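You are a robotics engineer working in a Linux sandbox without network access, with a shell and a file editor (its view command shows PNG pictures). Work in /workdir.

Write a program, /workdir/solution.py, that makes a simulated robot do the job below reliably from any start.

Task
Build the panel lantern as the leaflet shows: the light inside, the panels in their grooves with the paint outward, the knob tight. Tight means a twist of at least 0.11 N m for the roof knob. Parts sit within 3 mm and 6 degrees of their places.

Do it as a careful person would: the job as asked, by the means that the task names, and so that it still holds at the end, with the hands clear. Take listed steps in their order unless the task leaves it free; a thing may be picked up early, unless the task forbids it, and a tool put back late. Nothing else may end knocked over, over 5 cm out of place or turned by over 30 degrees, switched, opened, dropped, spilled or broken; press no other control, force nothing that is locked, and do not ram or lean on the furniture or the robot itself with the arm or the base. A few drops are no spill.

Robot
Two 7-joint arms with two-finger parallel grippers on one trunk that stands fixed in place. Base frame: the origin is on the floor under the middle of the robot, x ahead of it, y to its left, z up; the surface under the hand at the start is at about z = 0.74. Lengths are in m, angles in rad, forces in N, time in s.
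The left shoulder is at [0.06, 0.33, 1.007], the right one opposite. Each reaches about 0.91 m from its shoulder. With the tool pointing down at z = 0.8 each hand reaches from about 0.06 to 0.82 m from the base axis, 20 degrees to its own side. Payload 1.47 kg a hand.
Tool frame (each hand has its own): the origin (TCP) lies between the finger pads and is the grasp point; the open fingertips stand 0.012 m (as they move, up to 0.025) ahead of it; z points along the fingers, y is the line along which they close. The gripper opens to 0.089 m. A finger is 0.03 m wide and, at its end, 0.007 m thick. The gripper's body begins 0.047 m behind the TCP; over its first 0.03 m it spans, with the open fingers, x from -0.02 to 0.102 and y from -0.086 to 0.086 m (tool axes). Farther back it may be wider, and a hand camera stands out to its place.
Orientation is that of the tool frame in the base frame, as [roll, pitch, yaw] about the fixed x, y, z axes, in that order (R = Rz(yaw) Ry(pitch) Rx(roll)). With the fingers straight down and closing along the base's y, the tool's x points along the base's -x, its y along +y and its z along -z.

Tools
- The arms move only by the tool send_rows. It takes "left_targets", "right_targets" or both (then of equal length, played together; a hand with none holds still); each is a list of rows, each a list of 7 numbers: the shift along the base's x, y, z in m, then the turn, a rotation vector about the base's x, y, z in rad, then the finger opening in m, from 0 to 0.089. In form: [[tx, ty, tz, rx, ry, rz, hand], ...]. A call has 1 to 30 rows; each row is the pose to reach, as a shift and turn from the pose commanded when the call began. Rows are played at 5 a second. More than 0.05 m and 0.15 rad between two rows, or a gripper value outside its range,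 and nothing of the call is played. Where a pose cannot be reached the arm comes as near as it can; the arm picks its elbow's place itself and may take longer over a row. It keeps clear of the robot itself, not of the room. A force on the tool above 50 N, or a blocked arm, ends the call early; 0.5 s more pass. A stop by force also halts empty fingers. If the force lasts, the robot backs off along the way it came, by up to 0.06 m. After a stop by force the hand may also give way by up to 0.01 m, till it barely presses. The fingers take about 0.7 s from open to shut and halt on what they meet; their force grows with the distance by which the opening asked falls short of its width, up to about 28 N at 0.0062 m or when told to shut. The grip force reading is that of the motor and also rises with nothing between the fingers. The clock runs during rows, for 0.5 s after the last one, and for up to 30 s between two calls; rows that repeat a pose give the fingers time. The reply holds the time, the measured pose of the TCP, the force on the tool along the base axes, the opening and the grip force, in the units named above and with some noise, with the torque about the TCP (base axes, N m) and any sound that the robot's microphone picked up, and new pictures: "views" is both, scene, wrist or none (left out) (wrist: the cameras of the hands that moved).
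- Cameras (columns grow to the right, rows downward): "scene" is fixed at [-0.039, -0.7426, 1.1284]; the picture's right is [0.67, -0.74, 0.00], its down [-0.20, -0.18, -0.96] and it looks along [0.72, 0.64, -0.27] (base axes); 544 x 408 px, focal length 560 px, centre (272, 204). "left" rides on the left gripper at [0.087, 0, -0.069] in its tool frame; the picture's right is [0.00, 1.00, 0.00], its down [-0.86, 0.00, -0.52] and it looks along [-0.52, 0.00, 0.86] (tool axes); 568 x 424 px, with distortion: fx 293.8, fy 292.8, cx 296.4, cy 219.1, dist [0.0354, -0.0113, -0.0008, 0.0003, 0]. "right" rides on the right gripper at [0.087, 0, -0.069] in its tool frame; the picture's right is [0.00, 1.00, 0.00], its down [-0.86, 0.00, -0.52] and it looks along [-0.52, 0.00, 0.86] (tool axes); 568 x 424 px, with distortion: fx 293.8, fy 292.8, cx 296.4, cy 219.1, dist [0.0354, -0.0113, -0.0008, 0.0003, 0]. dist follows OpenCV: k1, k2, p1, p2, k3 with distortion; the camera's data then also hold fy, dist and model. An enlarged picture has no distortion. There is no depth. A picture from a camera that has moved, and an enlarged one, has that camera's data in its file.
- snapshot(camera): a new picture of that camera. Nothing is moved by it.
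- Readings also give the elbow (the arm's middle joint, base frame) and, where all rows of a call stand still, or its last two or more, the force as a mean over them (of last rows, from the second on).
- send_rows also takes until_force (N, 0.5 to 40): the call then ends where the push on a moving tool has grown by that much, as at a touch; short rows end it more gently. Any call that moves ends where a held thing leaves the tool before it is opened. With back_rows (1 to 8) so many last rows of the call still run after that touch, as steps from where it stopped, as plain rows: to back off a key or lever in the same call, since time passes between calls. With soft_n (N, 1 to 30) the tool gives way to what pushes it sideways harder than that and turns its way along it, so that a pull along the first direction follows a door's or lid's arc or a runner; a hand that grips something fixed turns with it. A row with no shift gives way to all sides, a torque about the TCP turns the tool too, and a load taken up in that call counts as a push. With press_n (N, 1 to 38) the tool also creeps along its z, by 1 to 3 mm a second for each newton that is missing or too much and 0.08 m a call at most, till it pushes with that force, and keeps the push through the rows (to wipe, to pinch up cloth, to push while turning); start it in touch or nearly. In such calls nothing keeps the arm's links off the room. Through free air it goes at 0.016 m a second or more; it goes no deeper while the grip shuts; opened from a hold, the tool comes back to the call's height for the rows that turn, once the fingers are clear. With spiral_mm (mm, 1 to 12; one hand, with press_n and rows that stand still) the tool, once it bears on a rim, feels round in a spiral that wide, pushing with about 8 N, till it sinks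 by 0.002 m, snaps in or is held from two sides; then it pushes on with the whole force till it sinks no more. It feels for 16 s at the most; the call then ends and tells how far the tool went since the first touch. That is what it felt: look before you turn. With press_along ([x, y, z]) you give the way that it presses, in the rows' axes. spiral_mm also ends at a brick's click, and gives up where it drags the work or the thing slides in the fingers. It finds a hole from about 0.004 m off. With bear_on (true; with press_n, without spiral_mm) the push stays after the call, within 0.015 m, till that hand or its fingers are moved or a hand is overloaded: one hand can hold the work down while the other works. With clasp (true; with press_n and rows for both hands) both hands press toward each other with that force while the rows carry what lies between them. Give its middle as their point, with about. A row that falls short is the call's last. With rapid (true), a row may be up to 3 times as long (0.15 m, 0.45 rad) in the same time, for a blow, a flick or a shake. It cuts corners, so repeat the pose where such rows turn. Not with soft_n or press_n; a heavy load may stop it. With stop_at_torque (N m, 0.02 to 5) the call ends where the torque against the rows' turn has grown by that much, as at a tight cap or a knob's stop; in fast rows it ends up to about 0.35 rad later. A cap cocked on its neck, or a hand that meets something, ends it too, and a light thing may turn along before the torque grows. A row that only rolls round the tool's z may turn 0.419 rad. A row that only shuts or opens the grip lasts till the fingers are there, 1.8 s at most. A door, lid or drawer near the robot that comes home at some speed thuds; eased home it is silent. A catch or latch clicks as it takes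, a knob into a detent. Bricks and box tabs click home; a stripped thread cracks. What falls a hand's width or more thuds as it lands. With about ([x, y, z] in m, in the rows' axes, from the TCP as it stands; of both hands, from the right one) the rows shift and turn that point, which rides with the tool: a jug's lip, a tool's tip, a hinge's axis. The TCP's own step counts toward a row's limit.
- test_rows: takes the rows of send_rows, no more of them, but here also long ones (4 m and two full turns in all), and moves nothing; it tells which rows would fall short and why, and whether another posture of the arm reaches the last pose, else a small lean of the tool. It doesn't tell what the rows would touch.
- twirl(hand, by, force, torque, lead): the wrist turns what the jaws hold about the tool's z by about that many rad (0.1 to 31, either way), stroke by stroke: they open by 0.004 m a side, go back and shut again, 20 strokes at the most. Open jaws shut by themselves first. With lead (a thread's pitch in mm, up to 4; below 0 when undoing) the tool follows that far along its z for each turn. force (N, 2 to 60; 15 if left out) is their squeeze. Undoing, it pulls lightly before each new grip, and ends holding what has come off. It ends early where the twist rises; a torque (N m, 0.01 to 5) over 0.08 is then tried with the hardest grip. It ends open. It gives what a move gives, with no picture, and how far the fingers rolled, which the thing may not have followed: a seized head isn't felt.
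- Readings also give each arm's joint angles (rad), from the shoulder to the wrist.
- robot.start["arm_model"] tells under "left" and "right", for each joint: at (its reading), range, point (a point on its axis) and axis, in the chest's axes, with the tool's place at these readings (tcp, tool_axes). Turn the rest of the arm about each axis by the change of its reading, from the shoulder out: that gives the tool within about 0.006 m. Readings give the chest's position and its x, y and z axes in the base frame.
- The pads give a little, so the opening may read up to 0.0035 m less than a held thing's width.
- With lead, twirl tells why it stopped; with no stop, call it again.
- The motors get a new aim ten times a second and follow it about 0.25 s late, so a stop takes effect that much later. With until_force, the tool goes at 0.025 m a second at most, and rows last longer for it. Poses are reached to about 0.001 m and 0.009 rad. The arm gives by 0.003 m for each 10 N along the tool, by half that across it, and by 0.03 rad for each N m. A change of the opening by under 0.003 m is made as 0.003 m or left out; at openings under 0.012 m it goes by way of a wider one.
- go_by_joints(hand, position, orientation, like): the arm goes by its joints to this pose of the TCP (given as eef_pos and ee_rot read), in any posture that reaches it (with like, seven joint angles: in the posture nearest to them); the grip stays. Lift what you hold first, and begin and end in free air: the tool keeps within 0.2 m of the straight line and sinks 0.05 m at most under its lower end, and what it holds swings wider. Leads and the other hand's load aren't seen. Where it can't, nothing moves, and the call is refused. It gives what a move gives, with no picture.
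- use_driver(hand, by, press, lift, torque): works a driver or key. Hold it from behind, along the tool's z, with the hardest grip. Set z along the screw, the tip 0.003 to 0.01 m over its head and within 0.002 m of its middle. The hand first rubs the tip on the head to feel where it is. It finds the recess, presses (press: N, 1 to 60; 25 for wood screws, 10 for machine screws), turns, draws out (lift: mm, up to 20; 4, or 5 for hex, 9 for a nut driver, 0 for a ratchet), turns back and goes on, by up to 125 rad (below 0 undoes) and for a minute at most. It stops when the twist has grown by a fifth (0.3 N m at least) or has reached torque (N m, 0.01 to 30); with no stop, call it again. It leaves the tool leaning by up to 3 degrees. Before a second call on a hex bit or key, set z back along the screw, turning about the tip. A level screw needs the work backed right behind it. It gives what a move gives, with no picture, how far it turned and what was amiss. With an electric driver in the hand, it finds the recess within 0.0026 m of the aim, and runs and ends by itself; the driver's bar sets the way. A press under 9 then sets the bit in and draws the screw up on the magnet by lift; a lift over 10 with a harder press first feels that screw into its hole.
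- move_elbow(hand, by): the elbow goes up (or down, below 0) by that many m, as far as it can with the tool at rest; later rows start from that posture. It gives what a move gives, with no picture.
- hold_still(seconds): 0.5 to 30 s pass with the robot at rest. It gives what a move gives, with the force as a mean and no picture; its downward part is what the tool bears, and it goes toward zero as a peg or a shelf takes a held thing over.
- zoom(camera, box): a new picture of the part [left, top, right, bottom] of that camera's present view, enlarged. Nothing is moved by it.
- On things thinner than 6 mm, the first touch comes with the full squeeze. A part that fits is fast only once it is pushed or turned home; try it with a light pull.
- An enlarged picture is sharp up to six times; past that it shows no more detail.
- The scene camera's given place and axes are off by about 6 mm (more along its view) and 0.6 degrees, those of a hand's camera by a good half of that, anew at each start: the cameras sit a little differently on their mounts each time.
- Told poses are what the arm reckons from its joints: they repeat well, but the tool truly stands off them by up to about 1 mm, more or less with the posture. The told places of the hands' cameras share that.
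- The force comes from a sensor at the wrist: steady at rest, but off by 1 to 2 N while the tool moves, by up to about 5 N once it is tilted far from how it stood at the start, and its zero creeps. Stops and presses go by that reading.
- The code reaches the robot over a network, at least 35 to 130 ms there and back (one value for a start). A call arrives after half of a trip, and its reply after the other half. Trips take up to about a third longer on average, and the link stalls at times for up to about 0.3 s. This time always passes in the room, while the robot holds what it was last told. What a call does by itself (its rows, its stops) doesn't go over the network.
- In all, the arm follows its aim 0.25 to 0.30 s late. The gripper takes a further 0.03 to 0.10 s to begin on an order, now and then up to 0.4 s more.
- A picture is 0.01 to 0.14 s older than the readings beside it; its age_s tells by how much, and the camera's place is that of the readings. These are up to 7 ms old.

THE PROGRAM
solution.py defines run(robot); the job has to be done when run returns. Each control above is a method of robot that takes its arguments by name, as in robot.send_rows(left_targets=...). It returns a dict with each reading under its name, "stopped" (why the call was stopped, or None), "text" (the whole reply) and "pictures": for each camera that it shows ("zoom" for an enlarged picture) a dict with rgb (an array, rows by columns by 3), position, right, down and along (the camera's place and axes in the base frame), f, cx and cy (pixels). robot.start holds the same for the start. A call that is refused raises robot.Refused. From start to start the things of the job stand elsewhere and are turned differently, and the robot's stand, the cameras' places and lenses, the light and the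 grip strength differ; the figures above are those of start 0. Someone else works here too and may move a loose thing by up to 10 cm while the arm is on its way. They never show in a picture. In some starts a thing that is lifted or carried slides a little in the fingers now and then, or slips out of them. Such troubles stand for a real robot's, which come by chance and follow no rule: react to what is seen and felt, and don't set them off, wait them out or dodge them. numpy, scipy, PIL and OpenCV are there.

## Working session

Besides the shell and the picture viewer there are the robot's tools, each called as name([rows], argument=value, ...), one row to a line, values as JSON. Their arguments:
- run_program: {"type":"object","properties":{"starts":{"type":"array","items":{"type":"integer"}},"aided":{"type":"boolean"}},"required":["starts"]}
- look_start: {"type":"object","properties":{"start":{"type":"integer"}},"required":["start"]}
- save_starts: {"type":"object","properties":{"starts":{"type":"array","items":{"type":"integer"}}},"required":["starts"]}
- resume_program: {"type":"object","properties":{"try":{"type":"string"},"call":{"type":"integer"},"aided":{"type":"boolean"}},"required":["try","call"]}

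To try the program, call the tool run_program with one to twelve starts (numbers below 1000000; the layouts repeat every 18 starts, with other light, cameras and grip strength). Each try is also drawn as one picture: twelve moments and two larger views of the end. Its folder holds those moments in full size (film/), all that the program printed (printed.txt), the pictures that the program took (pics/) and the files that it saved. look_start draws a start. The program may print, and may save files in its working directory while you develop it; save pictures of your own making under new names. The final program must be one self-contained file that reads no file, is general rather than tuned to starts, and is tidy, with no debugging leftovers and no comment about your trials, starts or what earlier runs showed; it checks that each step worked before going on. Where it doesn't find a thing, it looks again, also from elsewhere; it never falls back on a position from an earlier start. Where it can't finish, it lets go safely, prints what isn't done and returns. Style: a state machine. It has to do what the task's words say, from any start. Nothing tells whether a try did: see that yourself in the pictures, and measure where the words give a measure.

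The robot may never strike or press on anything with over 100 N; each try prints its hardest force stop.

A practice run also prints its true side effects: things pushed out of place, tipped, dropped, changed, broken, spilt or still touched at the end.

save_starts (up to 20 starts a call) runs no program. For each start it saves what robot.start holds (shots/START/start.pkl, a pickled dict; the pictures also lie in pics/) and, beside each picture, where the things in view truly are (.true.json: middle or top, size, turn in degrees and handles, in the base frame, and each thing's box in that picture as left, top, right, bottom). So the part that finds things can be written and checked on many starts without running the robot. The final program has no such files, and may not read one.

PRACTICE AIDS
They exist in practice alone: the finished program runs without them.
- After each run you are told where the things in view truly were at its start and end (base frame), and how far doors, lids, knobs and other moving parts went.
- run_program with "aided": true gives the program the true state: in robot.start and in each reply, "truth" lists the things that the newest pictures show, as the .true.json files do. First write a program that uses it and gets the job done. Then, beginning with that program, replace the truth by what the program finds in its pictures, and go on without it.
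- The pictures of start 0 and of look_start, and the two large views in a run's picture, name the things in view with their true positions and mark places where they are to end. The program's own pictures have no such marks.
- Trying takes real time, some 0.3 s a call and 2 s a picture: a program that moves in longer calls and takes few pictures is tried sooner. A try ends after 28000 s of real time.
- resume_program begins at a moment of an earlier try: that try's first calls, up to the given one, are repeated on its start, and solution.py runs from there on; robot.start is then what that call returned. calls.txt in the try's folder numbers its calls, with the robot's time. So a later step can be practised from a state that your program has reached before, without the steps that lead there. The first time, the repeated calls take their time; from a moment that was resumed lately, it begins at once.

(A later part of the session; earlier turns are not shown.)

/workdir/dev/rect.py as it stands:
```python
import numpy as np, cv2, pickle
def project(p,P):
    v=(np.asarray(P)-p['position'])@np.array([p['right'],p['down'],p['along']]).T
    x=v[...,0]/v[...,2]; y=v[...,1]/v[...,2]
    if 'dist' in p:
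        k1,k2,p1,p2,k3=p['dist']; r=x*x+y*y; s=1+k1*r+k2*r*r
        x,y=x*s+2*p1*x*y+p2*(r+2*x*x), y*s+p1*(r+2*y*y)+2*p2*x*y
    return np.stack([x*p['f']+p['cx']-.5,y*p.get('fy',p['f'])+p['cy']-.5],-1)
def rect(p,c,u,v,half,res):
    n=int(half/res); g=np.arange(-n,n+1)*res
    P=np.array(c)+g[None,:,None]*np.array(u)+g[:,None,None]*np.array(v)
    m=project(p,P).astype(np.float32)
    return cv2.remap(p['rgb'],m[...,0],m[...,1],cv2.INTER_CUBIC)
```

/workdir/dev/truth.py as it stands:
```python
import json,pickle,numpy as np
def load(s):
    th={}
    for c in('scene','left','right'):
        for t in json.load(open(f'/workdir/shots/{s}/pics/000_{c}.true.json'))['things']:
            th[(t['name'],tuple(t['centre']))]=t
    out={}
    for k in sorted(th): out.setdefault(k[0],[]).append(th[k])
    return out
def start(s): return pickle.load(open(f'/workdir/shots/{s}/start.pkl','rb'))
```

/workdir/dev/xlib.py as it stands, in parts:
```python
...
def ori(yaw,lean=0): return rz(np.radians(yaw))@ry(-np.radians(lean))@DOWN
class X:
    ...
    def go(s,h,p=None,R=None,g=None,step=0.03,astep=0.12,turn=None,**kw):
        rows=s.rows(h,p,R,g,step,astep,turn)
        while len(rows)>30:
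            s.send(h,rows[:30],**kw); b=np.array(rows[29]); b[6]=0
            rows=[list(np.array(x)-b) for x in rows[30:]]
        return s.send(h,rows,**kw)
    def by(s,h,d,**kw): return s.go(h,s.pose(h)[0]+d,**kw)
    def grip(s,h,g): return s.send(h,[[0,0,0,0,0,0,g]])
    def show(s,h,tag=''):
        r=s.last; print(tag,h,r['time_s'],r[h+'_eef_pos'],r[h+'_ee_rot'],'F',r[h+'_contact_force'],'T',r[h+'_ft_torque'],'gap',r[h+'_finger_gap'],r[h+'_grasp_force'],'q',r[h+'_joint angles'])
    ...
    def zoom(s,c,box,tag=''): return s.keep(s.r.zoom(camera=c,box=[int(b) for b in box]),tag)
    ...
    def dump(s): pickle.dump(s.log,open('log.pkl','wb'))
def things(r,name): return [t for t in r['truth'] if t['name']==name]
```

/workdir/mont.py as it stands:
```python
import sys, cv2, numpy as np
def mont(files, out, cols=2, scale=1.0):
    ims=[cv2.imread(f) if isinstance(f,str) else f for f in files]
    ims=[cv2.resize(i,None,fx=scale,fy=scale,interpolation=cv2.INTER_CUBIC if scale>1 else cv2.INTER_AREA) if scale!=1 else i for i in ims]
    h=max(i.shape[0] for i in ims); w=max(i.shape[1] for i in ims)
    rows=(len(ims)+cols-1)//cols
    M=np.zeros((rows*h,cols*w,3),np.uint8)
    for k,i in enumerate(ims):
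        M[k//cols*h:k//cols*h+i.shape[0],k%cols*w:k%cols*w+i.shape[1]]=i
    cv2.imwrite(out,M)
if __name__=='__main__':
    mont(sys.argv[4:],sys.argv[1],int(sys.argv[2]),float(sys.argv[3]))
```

View /workdir/pics/a.png

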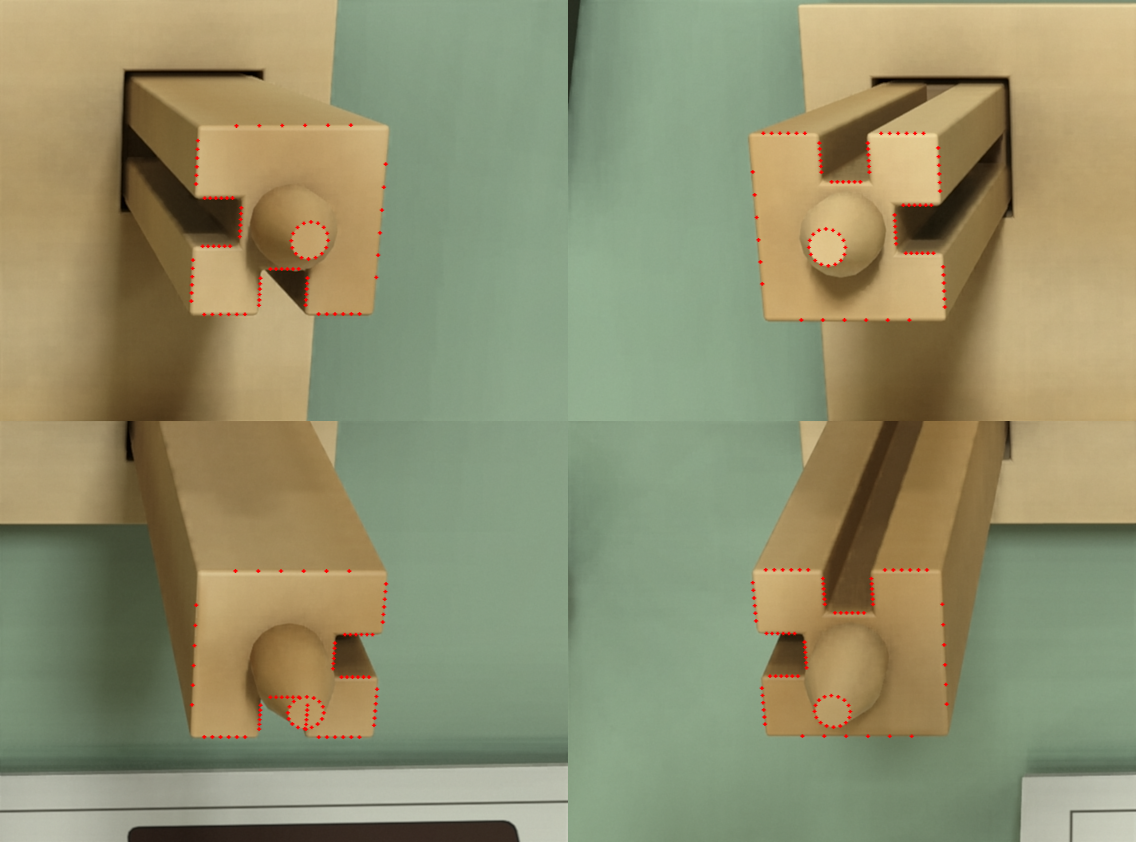

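```bash
cd /workdir && cat > dev/e5.py <<'EOF'
def scene_zoom(x,P,size,tag):
    p=x.r.start['pictures']['scene']; v=np.array([p['right'],p['down'],p['along']])@(np.array(P)-p['position'])
    u=v[0]/v[2]*p['f']+p['cx']; w=v[1]/v[2]*p['f']+p['cy']; hw=size/v[2]*p['f']/2
    return x.zoom('scene',[max(0,u-hw*4/3),max(0,w-hw),min(544,u+hw*4/3),min(408,w+hw)],tag)
def run(robot):
    x=X(robot); st=robot.start
    base=np.array(things(st,'lantern base')[0]['centre']); knob=np.array(things(st,'roof knob')[0]['centre']); light=np.array(things(st,'battery tea light')[0]['centre'])
    blk=things(st,'slotted block')[0]
    h='right'
    x.go('left',[0.35,0.4,1.0])
    scene_zoom(x,knob,0.06,'knob'); scene_zoom(x,light,0.06,'light')
    cam=st['pictures']['scene']['position']; P=np.array([0.5,-0.15,0.92]); az=np.degrees(np.arctan2(P[1]-cam[1],P[0]-cam[0]))
    R=ori(180+az,0)
    x.last=robot.go_by_joints(hand=h,position=list(P),orientation=list(Rot.from_matrix(R).as_euler('xyz')),like=[0.4,0.2,0,1.7,0,1.2,0.4])
    for g in (0.089,0.045,0.012):
        x.grip(h,g); scene_zoom(x,P+[0,0,.05],0.2,'grip%g'%g)
    x.go(h,P,ori(90+az)); scene_zoom(x,P+[0,0,.08],0.26,'side')
    x.go(h,[base[0],base[1],0.83],ori(180),g=0.0); x.show(h)
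    x.go(h,[base[0],base[1],0.77],step=0.004,until_force=3); x.show(h,'recess floor')
    x.by(h,[0,0,0.002]); x.show(h)
    for k in range(3):
        x.by(h,[-0.022,0,0],step=0.005); x.show(h,'drag')
    x.by(h,[0,0,0.02]); x.by(h,[0.03,0,0]); x.by(h,[0,0,-0.03],step=0.004,until_force=3); x.show(h,'base top')
    x.by(h,[0,0,0.2]); x.go(h,[0.45,-0.3,1.0])
    h='left'; y=np.radians(blk['yaw']); n=np.array([np.sin(y),-np.cos(y),0]); c=np.array(blk['centre'])
    p=c-n*0.115
    x.last=robot.go_by_joints(hand=h,position=[p[0],p[1],0.95],orientation=list(Rot.from_matrix(ori(blk['yaw'])).as_euler('xyz')),like=[0.2,0.4,0,1.5,0,1.2,1.4]); x.show(h)
    x.grip(h,0); x.go(h,[p[0],p[1],0.772]); x.show(h)
    for k in range(3):
        x.by(h,n*0.012,step=0.004,until_force=8); x.show(h,'pull')
    x.by(h,-n*0.01); x.by(h,[0,0,0.15]); x.show(h)
    x.dump()
EOF
cat dev/xlib.py dev/e5.py > solution.py
```

```text
(no output)
```

run_program(starts=[3], aided=true)

```text
start 3: the program ran to its end; ended at 50 s after 31 calls; force stops 0; side effects: none; picture: runs/007_start3/film.png
truly, at the start (base frame, m): lantern base middle [0.574, -0.025, 0.751], turned 171.0 degrees; battery tea light middle [0.723, 0.277, 0.758], turned 86.0 degrees; grooved post middle [0.633, -0.183, 0.806], turned -90.0 degrees; grooved post middle [0.633, -0.243, 0.806], turned 90.0 degrees; grooved post middle [0.693, -0.183, 0.806], turned 0.0 degrees; grooved post middle [0.693, -0.243, 0.806], turned -180.0 degrees; poured panel middle [0.499, 0.188, 0.792], turned -102.0 degrees; poured panel middle [0.545, 0.178, 0.792], turned -102.0 degrees; poured panel middle [0.587, 0.169, 0.792], turned -102.0 degrees; poured panel middle [0.633, 0.16, 0.792], turned -102.0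 degrees; lantern roof middle [0.565, -0.362, 0.76], turned -14.0 degrees; roof knob middle [0.729, -0.324, 0.754], turned 134.0 degrees; slotted block middle [0.566, 0.174, 0.751], turned -102.0 degrees; post block middle [0.663, -0.213, 0.752], turned -90.0 degrees
truly, at the end (base frame, m): lantern base middle [0.511, -0.02, 0.751], turned 173.0 degrees; battery tea light middle [0.723, 0.277, 0.758], turned 86.0 degrees; grooved post middle [0.633, -0.183, 0.806], turned -90.0 degrees; grooved post middle [0.633, -0.243, 0.806], turned 90.0 degrees; grooved post middle [0.693, -0.183, 0.806], turned 0.0 degrees; grooved post middle [0.693, -0.243, 0.806], turned -180.0 degrees; poured panel middle [0.499, 0.188, 0.792], turned -102.0 degrees; poured panel middle [0.537, 0.18, 0.792], turned -102.0 degrees; poured panel middle [0.58, 0.171, 0.792], turned -102.0 degrees; poured panel middle [0.623, 0.161, 0.792], turned -102.0 degrees; lantern roof middle [0.565, -0.362, 0.76], turned -14.0 degrees; roof knob middle [0.729, -0.324, 0.754], turned 134.0 degrees; slotted block middle [0.563, 0.174, 0.751], turned -102.0 degrees; lantern leaflet middle [0.865, -0.021, 0.873], turned -89.0 degrees; post block middle [0.663, -0.213, 0.752], turned -90.0 degrees
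hand): the force on the tool changed by as much as was asked; the commanded pose now lies on the row's line, as far along as the tool got
recess floor right 18.6 [0.574, -0.0257, 0.7801] [-3.138, -0.002, 0.0] F [-0.5, -0.3, 0.9] T [0.0, 0.02, -0.01] gap 0.0 19.7 q [0.014, 0.773, 0.639, 1.656, -0.557, 0.899, 0.871]
 right 20.2 [0.5736, -0.0245, 0.7811] [-3.138, -0.002, 0.0] F [0.1, -0.1, 0.2] T [0.01, 0.02, -0.01] gap 0.0 20.1 q [0.016, 0.771, 0.641, 1.656, -0.557, 0.901, 0.873]
drag right 21.8 [0.5513, -0.0251, 0.7814] [-3.138, -0.002, 0.0] F [1.2, -0.5, 0.3] T [0.02, 0.01, -0.01] gap 0.0 20.5 q [0.0, 0.716, 0.651, 1.754, -0.552, 0.857, 0.901]
drag right 23.4 [0.5295, -0.025, 0.7816] [-3.138, -0.004, 0.0] F [1.1, -0.4, 0.5] T [0.01, 0.02, -0.02] gap 0.0 20.1 q [-0.012, 0.665, 0.663, 1.843, -0.543, 0.819, 0.929]
drag right 25.1 [0.5082, -0.0246, 0.7815] [-3.136, -0.004, 0.0] F [1.6, -0.1, 0.1] T [0.03, 0.0, -0.02] gap 0.0 20.6 q [-0.021, 0.616, 0.675, 1.923, -0.536, 0.782, 0.955]
STOPPED stopped in row 6 (right hand): the force on the tool changed by as much as was asked; the commanded pose now lies on the row's line, as far along as the tool got
base top right 28.9 [0.538, -0.0246, 0.7862] [-3.138, -0.002, 0.0] F [0.2, -0.3, 0.9] T [-0.01, 0.05, 0.0] gap 0.0 21.1 q [-0.012, 0.679, 0.667, 1.806, -0.543, 0.845, 0.916]
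 left 39.6 [0.6794, 0.1502, 0.9504] [-3.138, 0.002, 1.361] F [-0.1, -0.1, 0.1] T [0.01, -0.01, 0.0] gap 0.0888 0.0 q [0.34, 0.649, -0.091, 1.18, 0.059, 1.319, 1.613]
 left 42.8 [0.6879, 0.1472, 0.8002] [-3.141, 0.005, 1.362] F [4.9, -0.9, 32.7] T [0.35, 1.54, 0.0] gap 0.0 19.0 q [0.34, 0.819, -0.086, 1.335, 0.08, 0.993, 1.599]
pull left 44.2 [0.6761, 0.1499, 0.801] [-3.133, 0.005, 1.36] F [1.7, 0.3, 34.9] T [0.33, 1.52, -0.02] gap 0.0 20.1 q [0.346, 0.78, -0.087, 1.398, 0.08, 0.976, 1.597]
pull left 45.6 [0.6628, 0.1528, 0.8002] [-3.131, 0.005, 1.36] F [-3.5, 1.8, 37.1] T [0.28, 1.41, -0.04] gap 0.0 19.3 q [0.351, 0.733, -0.087, 1.48, 0.08, 0.941, 1.595]
STOPPED stopped in row 3 (left hand): the force on the tool changed by as much as was asked; the commanded pose now lies on the row's line, as far along as the tool got
pull left 46.9 [0.6609, 0.1527, 0.8005] [-3.125, 0.007, 1.358] F [0.2, 0.4, 3.0] T [0.01, 0.16, -0.01] gap 0.0 19.6 q [0.353, 0.728, -0.089, 1.485, 0.082, 0.948, 1.595]
 left 49.6 [0.6707, 0.1513, 0.949] [-3.132, 0.005, 1.36] F [0.4, 0.0, -0.3] T [0.0, 0.06, 0.0] gap 0.0 19.8 q [0.353, 0.616, -0.105, 1.236, 0.068, 1.302, 1.607]
```

```bash
cd /workdir/dev; cut -c1-230 ../runs/007_start3/printed.txt; python3 - <<'EOF'
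from rect import *
import sys; sys.path.append('..'); from mont import mont
from scipy.spatial.transform import Rotation as Rot
L=pickle.load(open('../runs/007_start3/log.pkl','rb'))
ims=[]
def grid(im,half,res,step):
    im=im[...,::-1].copy(); n=int(half/res)
    for k in range(-int(half/step),int(half/step)+1):
        q=int(round(n+k*step/res)); c=(0,0,255) if k==0 else (255,200,0)
        o=im.copy(); cv2.line(o,(q,0),(q,2*n),c); cv2.line(o,(0,q),(2*n,q),c); im=cv2.addWeighted(im,.6,o,.4,0)
    return im
for e,c in zip(L[:2],([.729,-.324,.755],[.723,.277,.755])):
    d=np.array(c)-e['pic']['position']; u=np.array([d[1],-d[0],0]); u/=np.linalg.norm(u)
    ims.append(grid(rect(e['pic'],c,u,[0,0,-1],.03,.00011),.03,.00011,.005))
for e in L[2:]:
    p=np.array(e['state']['right_eef_pos']); d=p-e['pic']['position']; u=np.array([d[1],-d[0],0]); u/=np.linalg.norm(u)
    k=.125 if e['tag']=='side' else .1
    ims.append(grid(rect(e['pic'],p+[0,0,.05],u,[0,0,-1],k,k/272),k,k/272,.01))
mont(ims,'../pics/a.png',3,1)
EOF
```

```text
 right 14.9 [0.5747, -0.0247, 0.8311] [-3.136, -0.002, 0.0] F [-0.1, 0.1, 0.2] T [-0.02, -0.02, -0.02] gap 0.0 20.2 q [-0.021, 0.698, 0.698, 1.634, -0.511, 0.995, 0.845]
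STOPPED stopped in row 15 (right hand): the force on the tool changed by as much as was asked; the commanded pose now lies on the row's line, as far along as the tool got
recess floor right 18.6 [0.574, -0.0257, 0.7801] [-3.138, -0.002, 0.0] F [-0.5, -0.3, 0.9] T [0.0, 0.02, -0.01] gap 0.0 19.7 q [0.014, 0.773, 0.639, 1.656, -0.557, 0.899, 0.871]
 right 20.2 [0.5736, -0.0245, 0.7811] [-3.138, -0.002, 0.0] F [0.1, -0.1, 0.2] T [0.01, 0.02, -0.01] gap 0.0 20.1 q [0.016, 0.771, 0.641, 1.656, -0.557, 0.901, 0.873]
drag right 21.8 [0.5513, -0.0251, 0.7814] [-3.138, -0.002, 0.0] F [1.2, -0.5, 0.3] T [0.02, 0.01, -0.01] gap 0.0 20.5 q [0.0, 0.716, 0.651, 1.754, -0.552, 0.857, 0.901]
drag right 23.4 [0.5295, -0.025, 0.7816] [-3.138, -0.004, 0.0] F [1.1, -0.4, 0.5] T [0.01, 0.02, -0.02] gap 0.0 20.1 q [-0.012, 0.665, 0.663, 1.843, -0.543, 0.819, 0.929]
drag right 25.1 [0.5082, -0.0246, 0.7815] [-3.136, -0.004, 0.0] F [1.6, -0.1, 0.1] T [0.03, 0.0, -0.02] gap 0.0 20.6 q [-0.021, 0.616, 0.675, 1.923, -0.536, 0.782, 0.955]
STOPPED stopped in row 6 (right hand): the force on the tool changed by as much as was asked; the commanded pose now lies on the row's line, as far along as the tool got
base top right 28.9 [0.538, -0.0246, 0.7862] [-3.138, -0.002, 0.0] F [0.2, -0.3, 0.9] T [-0.01, 0.05, 0.0] gap 0.0 21.1 q [-0.012, 0.679, 0.667, 1.806, -0.543, 0.845, 0.916]
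 left 39.6 [0.6794, 0.1502, 0.9504] [-3.138, 0.002, 1.361] F [-0.1, -0.1, 0.1] T [0.01, -0.01, 0.0] gap 0.0888 0.0 q [0.34, 0.649, -0.091, 1.18, 0.059, 1.319, 1.613]
 left 42.8 [0.6879, 0.1472, 0.8002] [-3.141, 0.005, 1.362] F [4.9, -0.9, 32.7] T [0.35, 1.54, 0.0] gap 0.0 19.0 q [0.34, 0.819, -0.086, 1.335, 0.08, 0.993, 1.599]
pull left 44.2 [0.6761, 0.1499, 0.801] [-3.133, 0.005, 1.36] F [1.7, 0.3, 34.9] T [0.33, 1.52, -0.02] gap 0.0 20.1 q [0.346, 0.78, -0.087, 1.398, 0.08, 0.976, 1.597]
pull left 45.6 [0.6628, 0.1528, 0.8002] [-3.131, 0.005, 1.36] F [-3.5, 1.8, 37.1] T [0.28, 1.41, -0.04] gap 0.0 19.3 q [0.351, 0.733, -0.087, 1.48, 0.08, 0.941, 1.595]
STOPPED stopped in row 3 (left hand): the force on the tool changed by as much as was asked; the commanded pose now lies on the row's line, as far along as the tool got
pull left 46.9 [0.6609, 0.1527, 0.8005] [-3.125, 0.007, 1.358] F [0.2, 0.4, 3.0] T [0.01, 0.16, -0.01] gap 0.0 19.6 q [0.353, 0.728, -0.089, 1.485, 0.082, 0.948, 1.595]
 left 49.6 [0.6707, 0.1513, 0.949] [-3.132, 0.005, 1.36] F [0.4, 0.0, -0.3] T [0.0, 0.06, 0.0] gap 0.0 19.8 q [0.353, 0.616, -0.105, 1.236, 0.068, 1.302, 1.607]
```

View /workdir/pics/a.png

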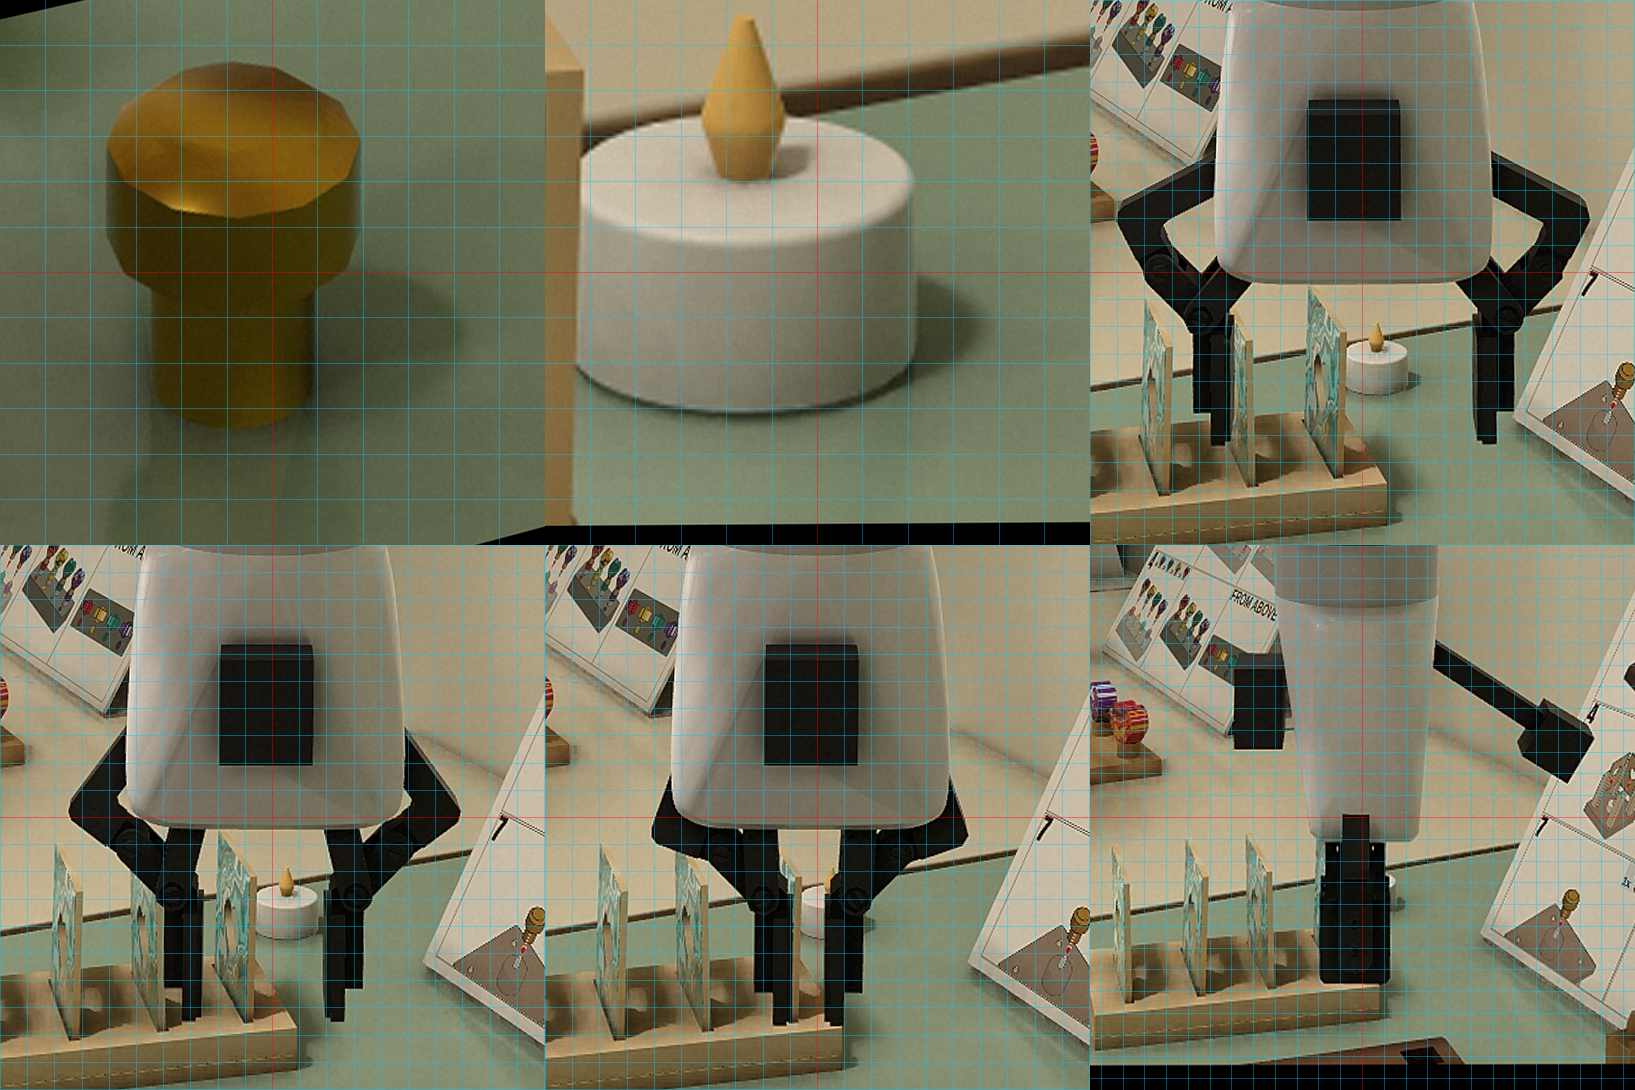

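```bash
cd /workdir/dev && python3 - <<'EOF'
from truth import *
from rect import *
np.set_printoptions(suppress=True,precision=2,linewidth=200)
L=pickle.load(open('../runs/004_start3/log.pkl','rb'))
L3=pickle.load(open('../runs/007_start3/log.pkl','rb'))
for e in L+L3:
    for t in e['truth'] or []:
        if 'leaf' in t['name']: lf=t
print(lf if 'lf' in dir() else None)
import matplotlib
EOF
python3 - <<'EOF'
import sys; sys.path.append('/workdir/dev'); sys.path.append('/workdir')
from truth import *
from rect import *
from mont import mont
ims=[]
for s in (0,2,4,7,13,14,16,17,8):
    p=start(s)['pictures']['left' if s%2 else 'right']; I=cv2.GaussianBlur(p['rgb'].astype(np.float32),(0,0),1)+4
    a=np.log(I[...,0]/I[...,1]); b=np.log(I[...,2]/I[...,1]); l=np.log(I[...,1])
    m=(a<-.05)&(b<-.05)&(I[...,1]>60)
    ref=[np.median(v[m]) for v in(a,b,l)]; print(s,np.round(ref,2))
    ims.append(np.clip(np.dstack([(b-ref[1])*150+128,(l-ref[2])*80+160,(a-ref[0])*300+60]),0,255).astype(np.uint8))
mont(ims,'/workdir/pics/a.png',3,1)
EOF
```

```text
{'name': 'lantern leaflet', 'centre': [0.865, -0.021, 0.873], 'size': [0.42, 0.193, 0.265], 'yaw': -89.0, 'tilt': 0, 'foot_top_z': [0.74, 1.005]}
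0 [-0.1  -0.21  5.09]
2 [-0.11 -0.22  5.12]
4 [-0.07 -0.22  5.06]
7 [-0.08 -0.23  5.03]
13 [-0.07 -0.21  5.1 ]
14 [-0.12 -0.21  4.96]
16 [-0.08 -0.23  4.94]
17 [-0.14 -0.18  5.03]
8 [-0.11 -0.18  5.12]Traceback (most recent call last):
  File "<stdin>", line 10, in <module>
ModuleNotFoundError: No module named 'matplotlib'
```

View /workdir/pics/a.png

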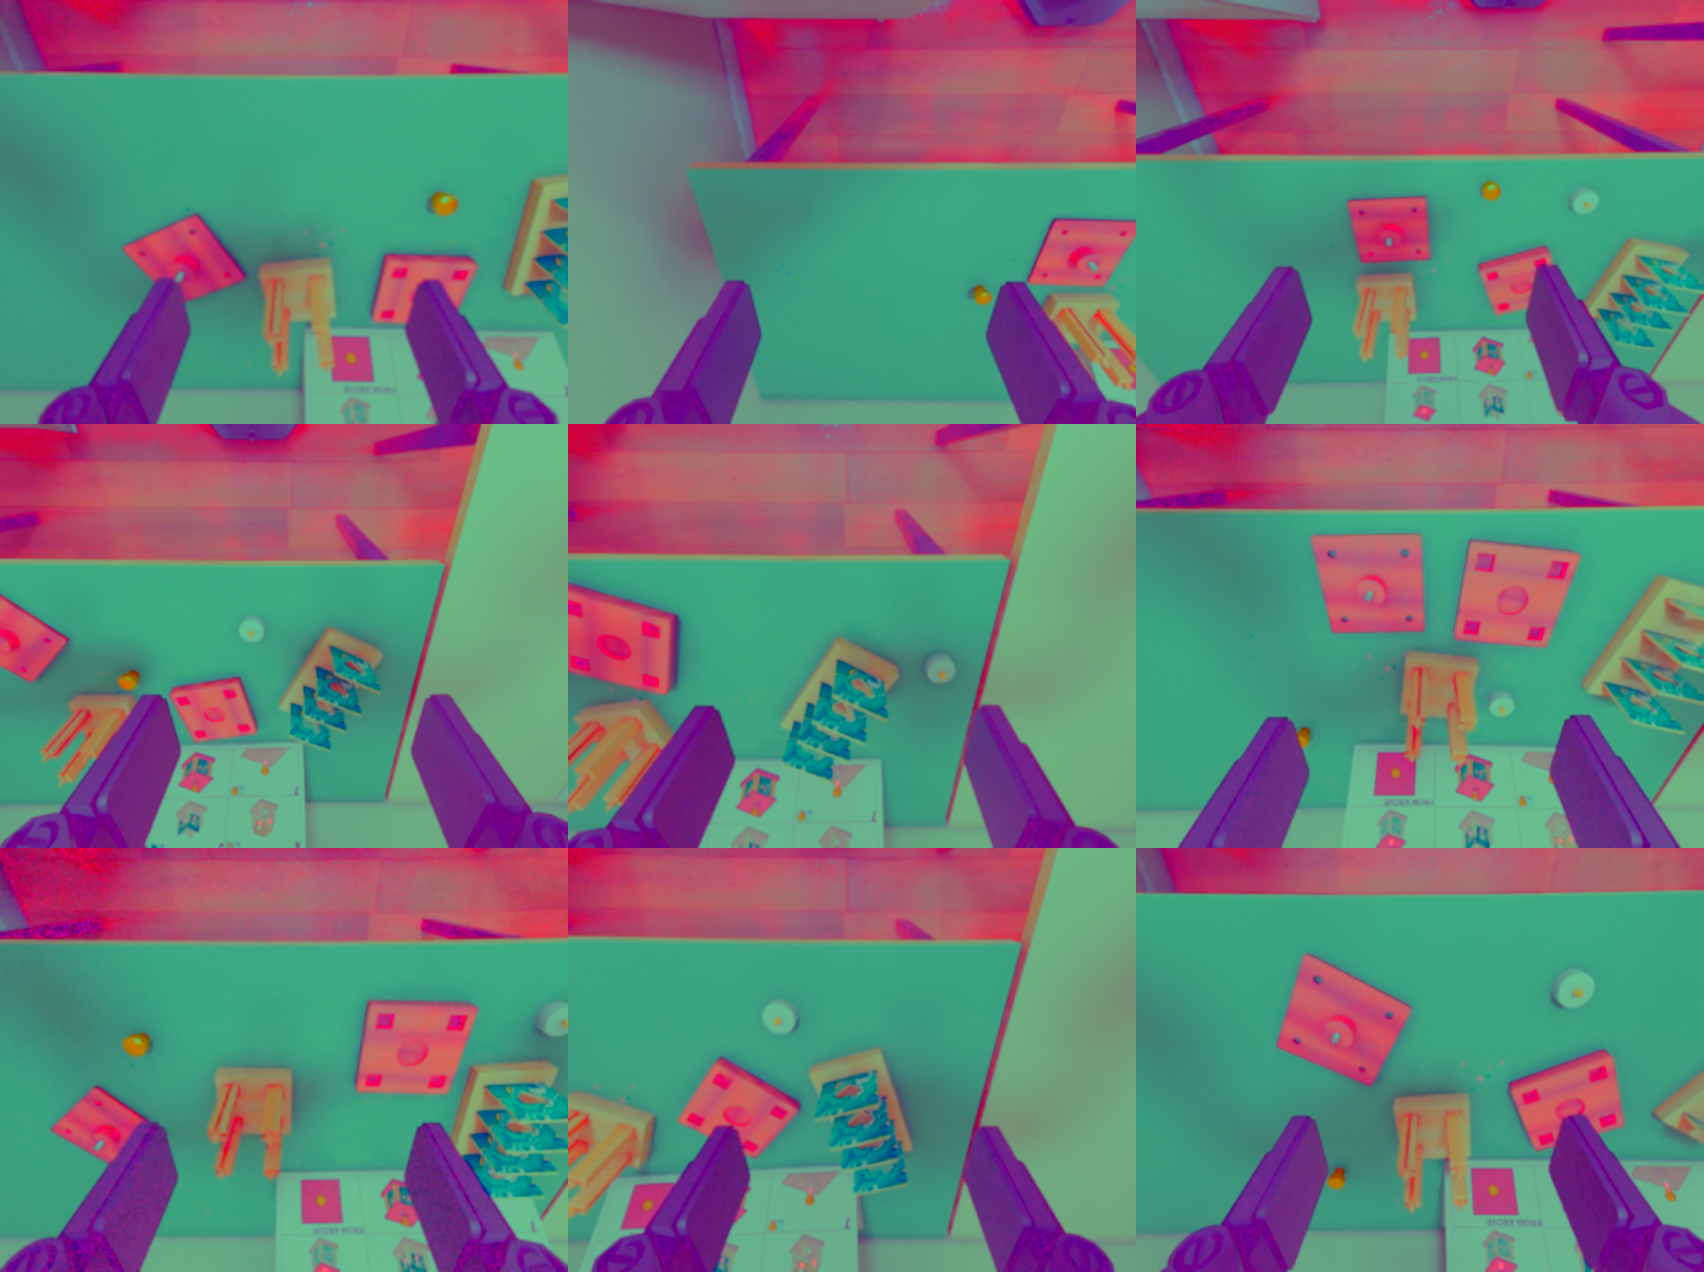

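```bash
mkdir -p /workdir/src && cd /workdir/src && cat > 10_geometry.py <<'EOF'
"""Builds the panel lantern: base, light, four posts, four panels, roof, knob.

Things are found by fitting their outlines to the pictures of the hands' cameras.
A state machine takes one part after the other through pick, align, insert and check.
Lengths are in m and angles in rad, unless a name or a comment says otherwise.
"""
import itertools

import cv2
import numpy as np
from scipy.ndimage import gaussian_filter1d
from scipy.spatial.transform import Rotation

MM = 0.001
DEG = np.pi / 180
QUARTER = np.pi / 2
TABLE_Z = 0.74
UP = np.array([0.0, 0.0, 1.0])
CORNERS = ((1, 1), (-1, 1), (-1, -1), (1, -1))


class Trouble(Exception):
    """A step did not work."""


# ---------------------------------------------------------------- poses

def pose(place=(0, 0, 0), turn=(0, 0, 0)):
    """A 4 x 4 pose from a place and a rotation vector."""
    m = np.eye(4)
    m[:3, :3] = cv2.Rodrigues(np.array(turn, float))[0]
    m[:3, 3] = place
    return m


def upright(x, y, z, yaw=0.0):
    return pose((x, y, z), (0, 0, yaw))


def inverse(m):
    out = np.eye(4)
    out[:3, :3] = m[:3, :3].T
    out[:3, 3] = -m[:3, :3].T @ m[:3, 3]
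    return out


def carry(m, points):
    """Points given in the frame m, in the frame that m is given in."""
    return np.asarray(points) @ m[:3, :3].T + m[:3, 3]


def shifted(m, by):
    out = m.copy()
    out[:3, 3] += by
    return out


def turn_between(a, b):
    return Rotation.from_matrix(b[:3, :3] @ a[:3, :3].T).as_rotvec()


def yaw_of(m):
    return np.arctan2(m[1, 0], m[0, 0])


def lean_of(m):
    return np.arccos(np.clip(m[2, 2], -1, 1))


def wrap(angle, period=2 * np.pi):
    return (angle + period / 2) % period - period / 2


def length(v):
    return float(np.linalg.norm(v))


FINGERS_DOWN = np.diag([1.0, -1.0, -1.0])


def tool_pose(place, heading, tilt=0.0, roll=0.0):
    """Fingers down, the camera toward `heading`; `tilt` swings the fingers to the camera's side."""
    m = pose(place)
    m[:3, :3] = Rotation.from_euler('ZXY', [heading, roll, -tilt]).as_matrix() @ FINGERS_DOWN
    return m


def tool_angles(m):
    heading, roll, pitch = Rotation.from_matrix(m[:3, :3] @ FINGERS_DOWN).as_euler('ZXY')
    return np.array([heading, -pitch, roll])


# ---------------------------------------------------------------- solids

def boxes(*spans):
    """Boxes as [low corner, high corner], from spans (x0, x1, y0, y1, z0, z1) in mm."""
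    return np.sort(np.array(spans, float).reshape(-1, 3, 2), axis=2).transpose(0, 2, 1) * MM


def round_boxes(radius, z0, z1):
    """Spans of three boxes that together come close to an upright cylinder."""
    return [(-a * radius, a * radius, -b * radius, b * radius, z0, z1)
            for a, b in ((0.97, 0.35), (0.73, 0.73), (0.35, 0.97))]


def skin(solids, step=8 * MM):
    """Points all over the faces of some boxes."""
    out = []
    for low, high in solids:
        axes = [np.linspace(a, b, int(np.ceil((b - a) / step)) + 1) for a, b in zip(low, high)]
        grid = np.stack(np.meshgrid(*axes), -1).reshape(-1, 3)
        out.append(grid[(np.isclose(grid, low) | np.isclose(grid, high)).any(1)])
    return np.concatenate(out)


def distance_to(points, frame, solids):
    """How far each point is from the nearest of the boxes; below 0 inside."""
    local = carry(inverse(frame), points)[:, None]
    beyond = np.maximum(solids[:, 0] - local, local - solids[:, 1])
    return (np.linalg.norm(np.maximum(beyond, 0), axis=2) + np.minimum(beyond.max(2), 0)).min(1)


def hidden_by(points, eye, frame, solids, grow):
    """Which points the boxes, grown on all sides, hide from the eye."""
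    back = inverse(frame)
    start = carry(back, eye)
    way = carry(back, points) - start
    way = np.where(np.abs(way) < 1e-9, 1e-9, way)[:, None]
    a, b = (solids[:, 0] - grow - start) / way, (solids[:, 1] + grow - start) / way
    enter, leave = np.minimum(a, b).max(2), np.maximum(a, b).min(2)
    return ((enter < leave) & (enter < 1) & (leave > 0)).any(1)


def tip_ahead(gap):
    """How far the fingertips stand ahead of the TCP."""
    return 0.0247 - 0.0127 * (max(gap, 0) / 0.089) ** 2.6


def finger_boxes(gap):
    g, tip = gap / 2 / MM, tip_ahead(gap) / MM
    spans = []
    for s in (1, -1):
        spans += [(-15, 15, s * g, s * (g + 7), tip - 52, tip),
                  (-10, 10, s * g, s * (g + 15), tip - 50, tip - 12),
                  (-14, 14, s * g, s * (g + 22), tip - 60, tip - 42),
                  (-9, 9, s * g, s * (g + 38), tip - 72, tip - 52),
                  (-9, 9, s * g, s * (55 + 0.72 * g), tip - 100, tip - 61)]
    return boxes(*spans)


HAND_BOXES = boxes((-30, 30, -52, 52, -160, -47), (-56, -30, -20, 20, -118, -72),
                   (66, 104, -22, 22, -102, -58), (30, 80, -8, 8, -125, -82), (-45, 45, -45, 45, -290, -160))
HAND_SKIN = skin(HAND_BOXES, 12 * MM)


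def hand_skin(gap):
    return np.concatenate([skin(finger_boxes(gap)), HAND_SKIN])

EOF
cat > 40_arm.py <<'EOF'

# ---------------------------------------------------------------- arms

class Link:
    """The robot and its newest readings."""

    def __init__(self, robot):
        self.robot = robot
        self.readings = robot.start

    def call(self, name, **arguments):
        try:
            reply = getattr(self.robot, name)(**arguments)
        except self.robot.Refused as refusal:
            raise Trouble(f'{name} was refused: {refusal}') from None
        if 'left_eef_pos' in reply:
            self.readings = reply
        return reply


class Arm:
    OPEN = 0.089
    SPAN = 0.646            # shoulder to wrist, all but stretched
    TOOL = 0.2467           # wrist to TCP, along the tool
    CRANK = 0.076           # wrist to TCP, across the tool
    MOST_TWIST = 2.45       # of the last joint

    def __init__(self, link, side):
        self.link, self.side = link, side
        self.sign = 1 if side == 'left' else -1
        start = link.robot.start
        self.shoulder = np.add(start['chest position'], start['arm_model'][side]['point'][0])
        self.mount = np.eye(4)          # the camera's true pose in its told frame
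        self.calibrated = False
        self.opening = self.OPEN
        self.aim = self.tool            # the commanded pose
        self.held = None                # the part in the fingers
        self.grasp = None               # its pose in the tool frame

    def reading(self, name):
        return np.array(self.link.readings[f'{self.side}_{name}'])

    @property
    def tool(self):
        m = pose(self.reading('eef_pos'))
        m[:3, :3] = Rotation.from_euler('xyz', self.reading('ee_rot')).as_matrix()
        return m

    @property
    def gap(self):
        return float(self.reading('finger_gap'))

    def bearing(self, place):
        return np.arctan2(place[1] - self.shoulder[1], place[0] - self.shoulder[0])

    def posture(self, m):
        """The reach left over at a tool pose, and the last joint's twist there (elbow on top)."""
        line = m[:3, 3] - self.TOOL * m[:3, 2] - self.shoulder
        x, y, z = line @ m[:3, :3]
        return self.SPAN - np.hypot(z, np.hypot(x, y) - self.CRANK), np.arctan2(y, x)

    def reaches(self, m, spare=0.0):
        left, twist = self.posture(m)
        return left >= spare and abs(twist) <= self.MOST_TWIST

    def drawn_in(self, m, spare=0.008):
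        """The pose, moved level toward the shoulder as far as the reach needs."""
        way = (self.shoulder - m[:3, 3]) * (1, 1, 0)
        for step in np.arange(0, 0.3, 0.004):
            nearer = shifted(m, step * way / length(way))
            if self.posture(nearer)[0] >= spare:
                return nearer
        raise Trouble('a pose is out of reach')

    def line(self, a, b, step, turn_step=0.13):
        """Poses from a to b, turning the way round that the last joint allows."""
        first, last = tool_angles(a), tool_angles(b)
        for angles, m in ((first, a), (last, b)):
            bearing = self.bearing(m[:3, 3])
            angles[0] = bearing + wrap(angles[0] - bearing)
        way = b[:3, 3] - a[:3, 3]
        count = int(max(1, np.ceil(length(way) / step - 0.01), np.ceil(length(last - first) / turn_step)))
        return [tool_pose(a[:3, 3] + way * k / count, *(first + (last - first) * k / count))
                for k in range(1, count + 1)]

    def play(self, path, opening=None, **options):
        """Goes through the poses; returns why it stopped early, or None."""
        if opening is not None:
            self.opening = float(np.clip(opening, 0, self.OPEN))
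        while path:
            rows = []
            for m in path[:30]:
                turn = turn_between(self.aim, m)
                if rows and length(turn) > 2.8:
                    break
                rows.append([float(v) for v in (*(m[:3, 3] - self.aim[:3, 3]), *turn, self.opening)])
            reply = self.link.call('send_rows', **{f'{self.side}_targets': rows}, **options)
            self.follow(path[len(rows) - 1])
            if reply['stopped']:
                return reply['stopped']
            path = path[len(rows):]
        return None

    def follow(self, asked):
        """Keeps track of the commanded pose: the readings scatter about it."""
        tool = self.tool
        off, turn = tool[:3, 3] - asked[:3, 3], turn_between(asked, tool)
        self.aim = pose(turn=turn * (1 if length(turn) > 0.003 else 0.3)) @ asked
        self.aim[:3, 3] = asked[:3, 3] + off * np.where(np.abs(off) > 1.2 * MM, 1, 0.2)

    def move(self, *goals, step=0.035, opening=None):
        """Goes through free air by way of the goals and comes to rest."""
        path = []
        for a, b in zip((self.aim,) + goals, goals):
            path += self.line(a, b, step)
        stopped = self.play(path + path[-1:], opening)
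        if stopped or length(self.tool[:3, 3] - goals[-1][:3, 3]) > 4 * MM:
            raise Trouble(f'the {self.side} hand did not arrive: {stopped}')

    def feel(self, goal, force, step=2 * MM):
        """Goes slowly to the goal; tells whether a touch stopped it."""
        return self.play(self.line(self.aim, goal, step), until_force=force) is not None

    def set_fingers(self, opening):
        self.play([self.aim], opening)

    def unwind(self, goal):
        """Goes to the goal by the joints, into the posture with the elbow on top."""
        bearing = self.bearing(goal[:3, 3])
        like = [-self.sign * bearing, 0.1, 0, 1.8, 0, 1.3, self.sign * wrap(tool_angles(goal)[0] - bearing)]
        self.link.call('go_by_joints', hand=self.side, position=goal[:3, 3].tolist(), like=[float(v) for v in like],
                       orientation=Rotation.from_matrix(goal[:3, :3]).as_euler('xyz').tolist())
        self.aim = self.tool

EOF
cat > ../dev/e6.py <<'EOF'
import pickle
def run(robot):
    link=Link(robot); out=[]
    arms=[Arm(link,'left'),Arm(link,'right')]
    for a,y in zip(arms,(0.13,-0.25)):
        a.unwind(tool_pose((0.50,y,1.09),0,30*DEG))
    for a in arms:
        r=link.call('snapshot',camera=a.side); out.append((a.side,r['pictures'][a.side],a.tool,r.get('truth'))); print(a.side,a.reading('joint angles'),a.posture(a.tool),link.readings['time_s'])
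    pickle.dump(out,open('log.pkl','wb'))
EOF
cat 10_geometry.py 40_arm.py ../dev/e6.py > ../solution.py
```

```text
(no output)
```

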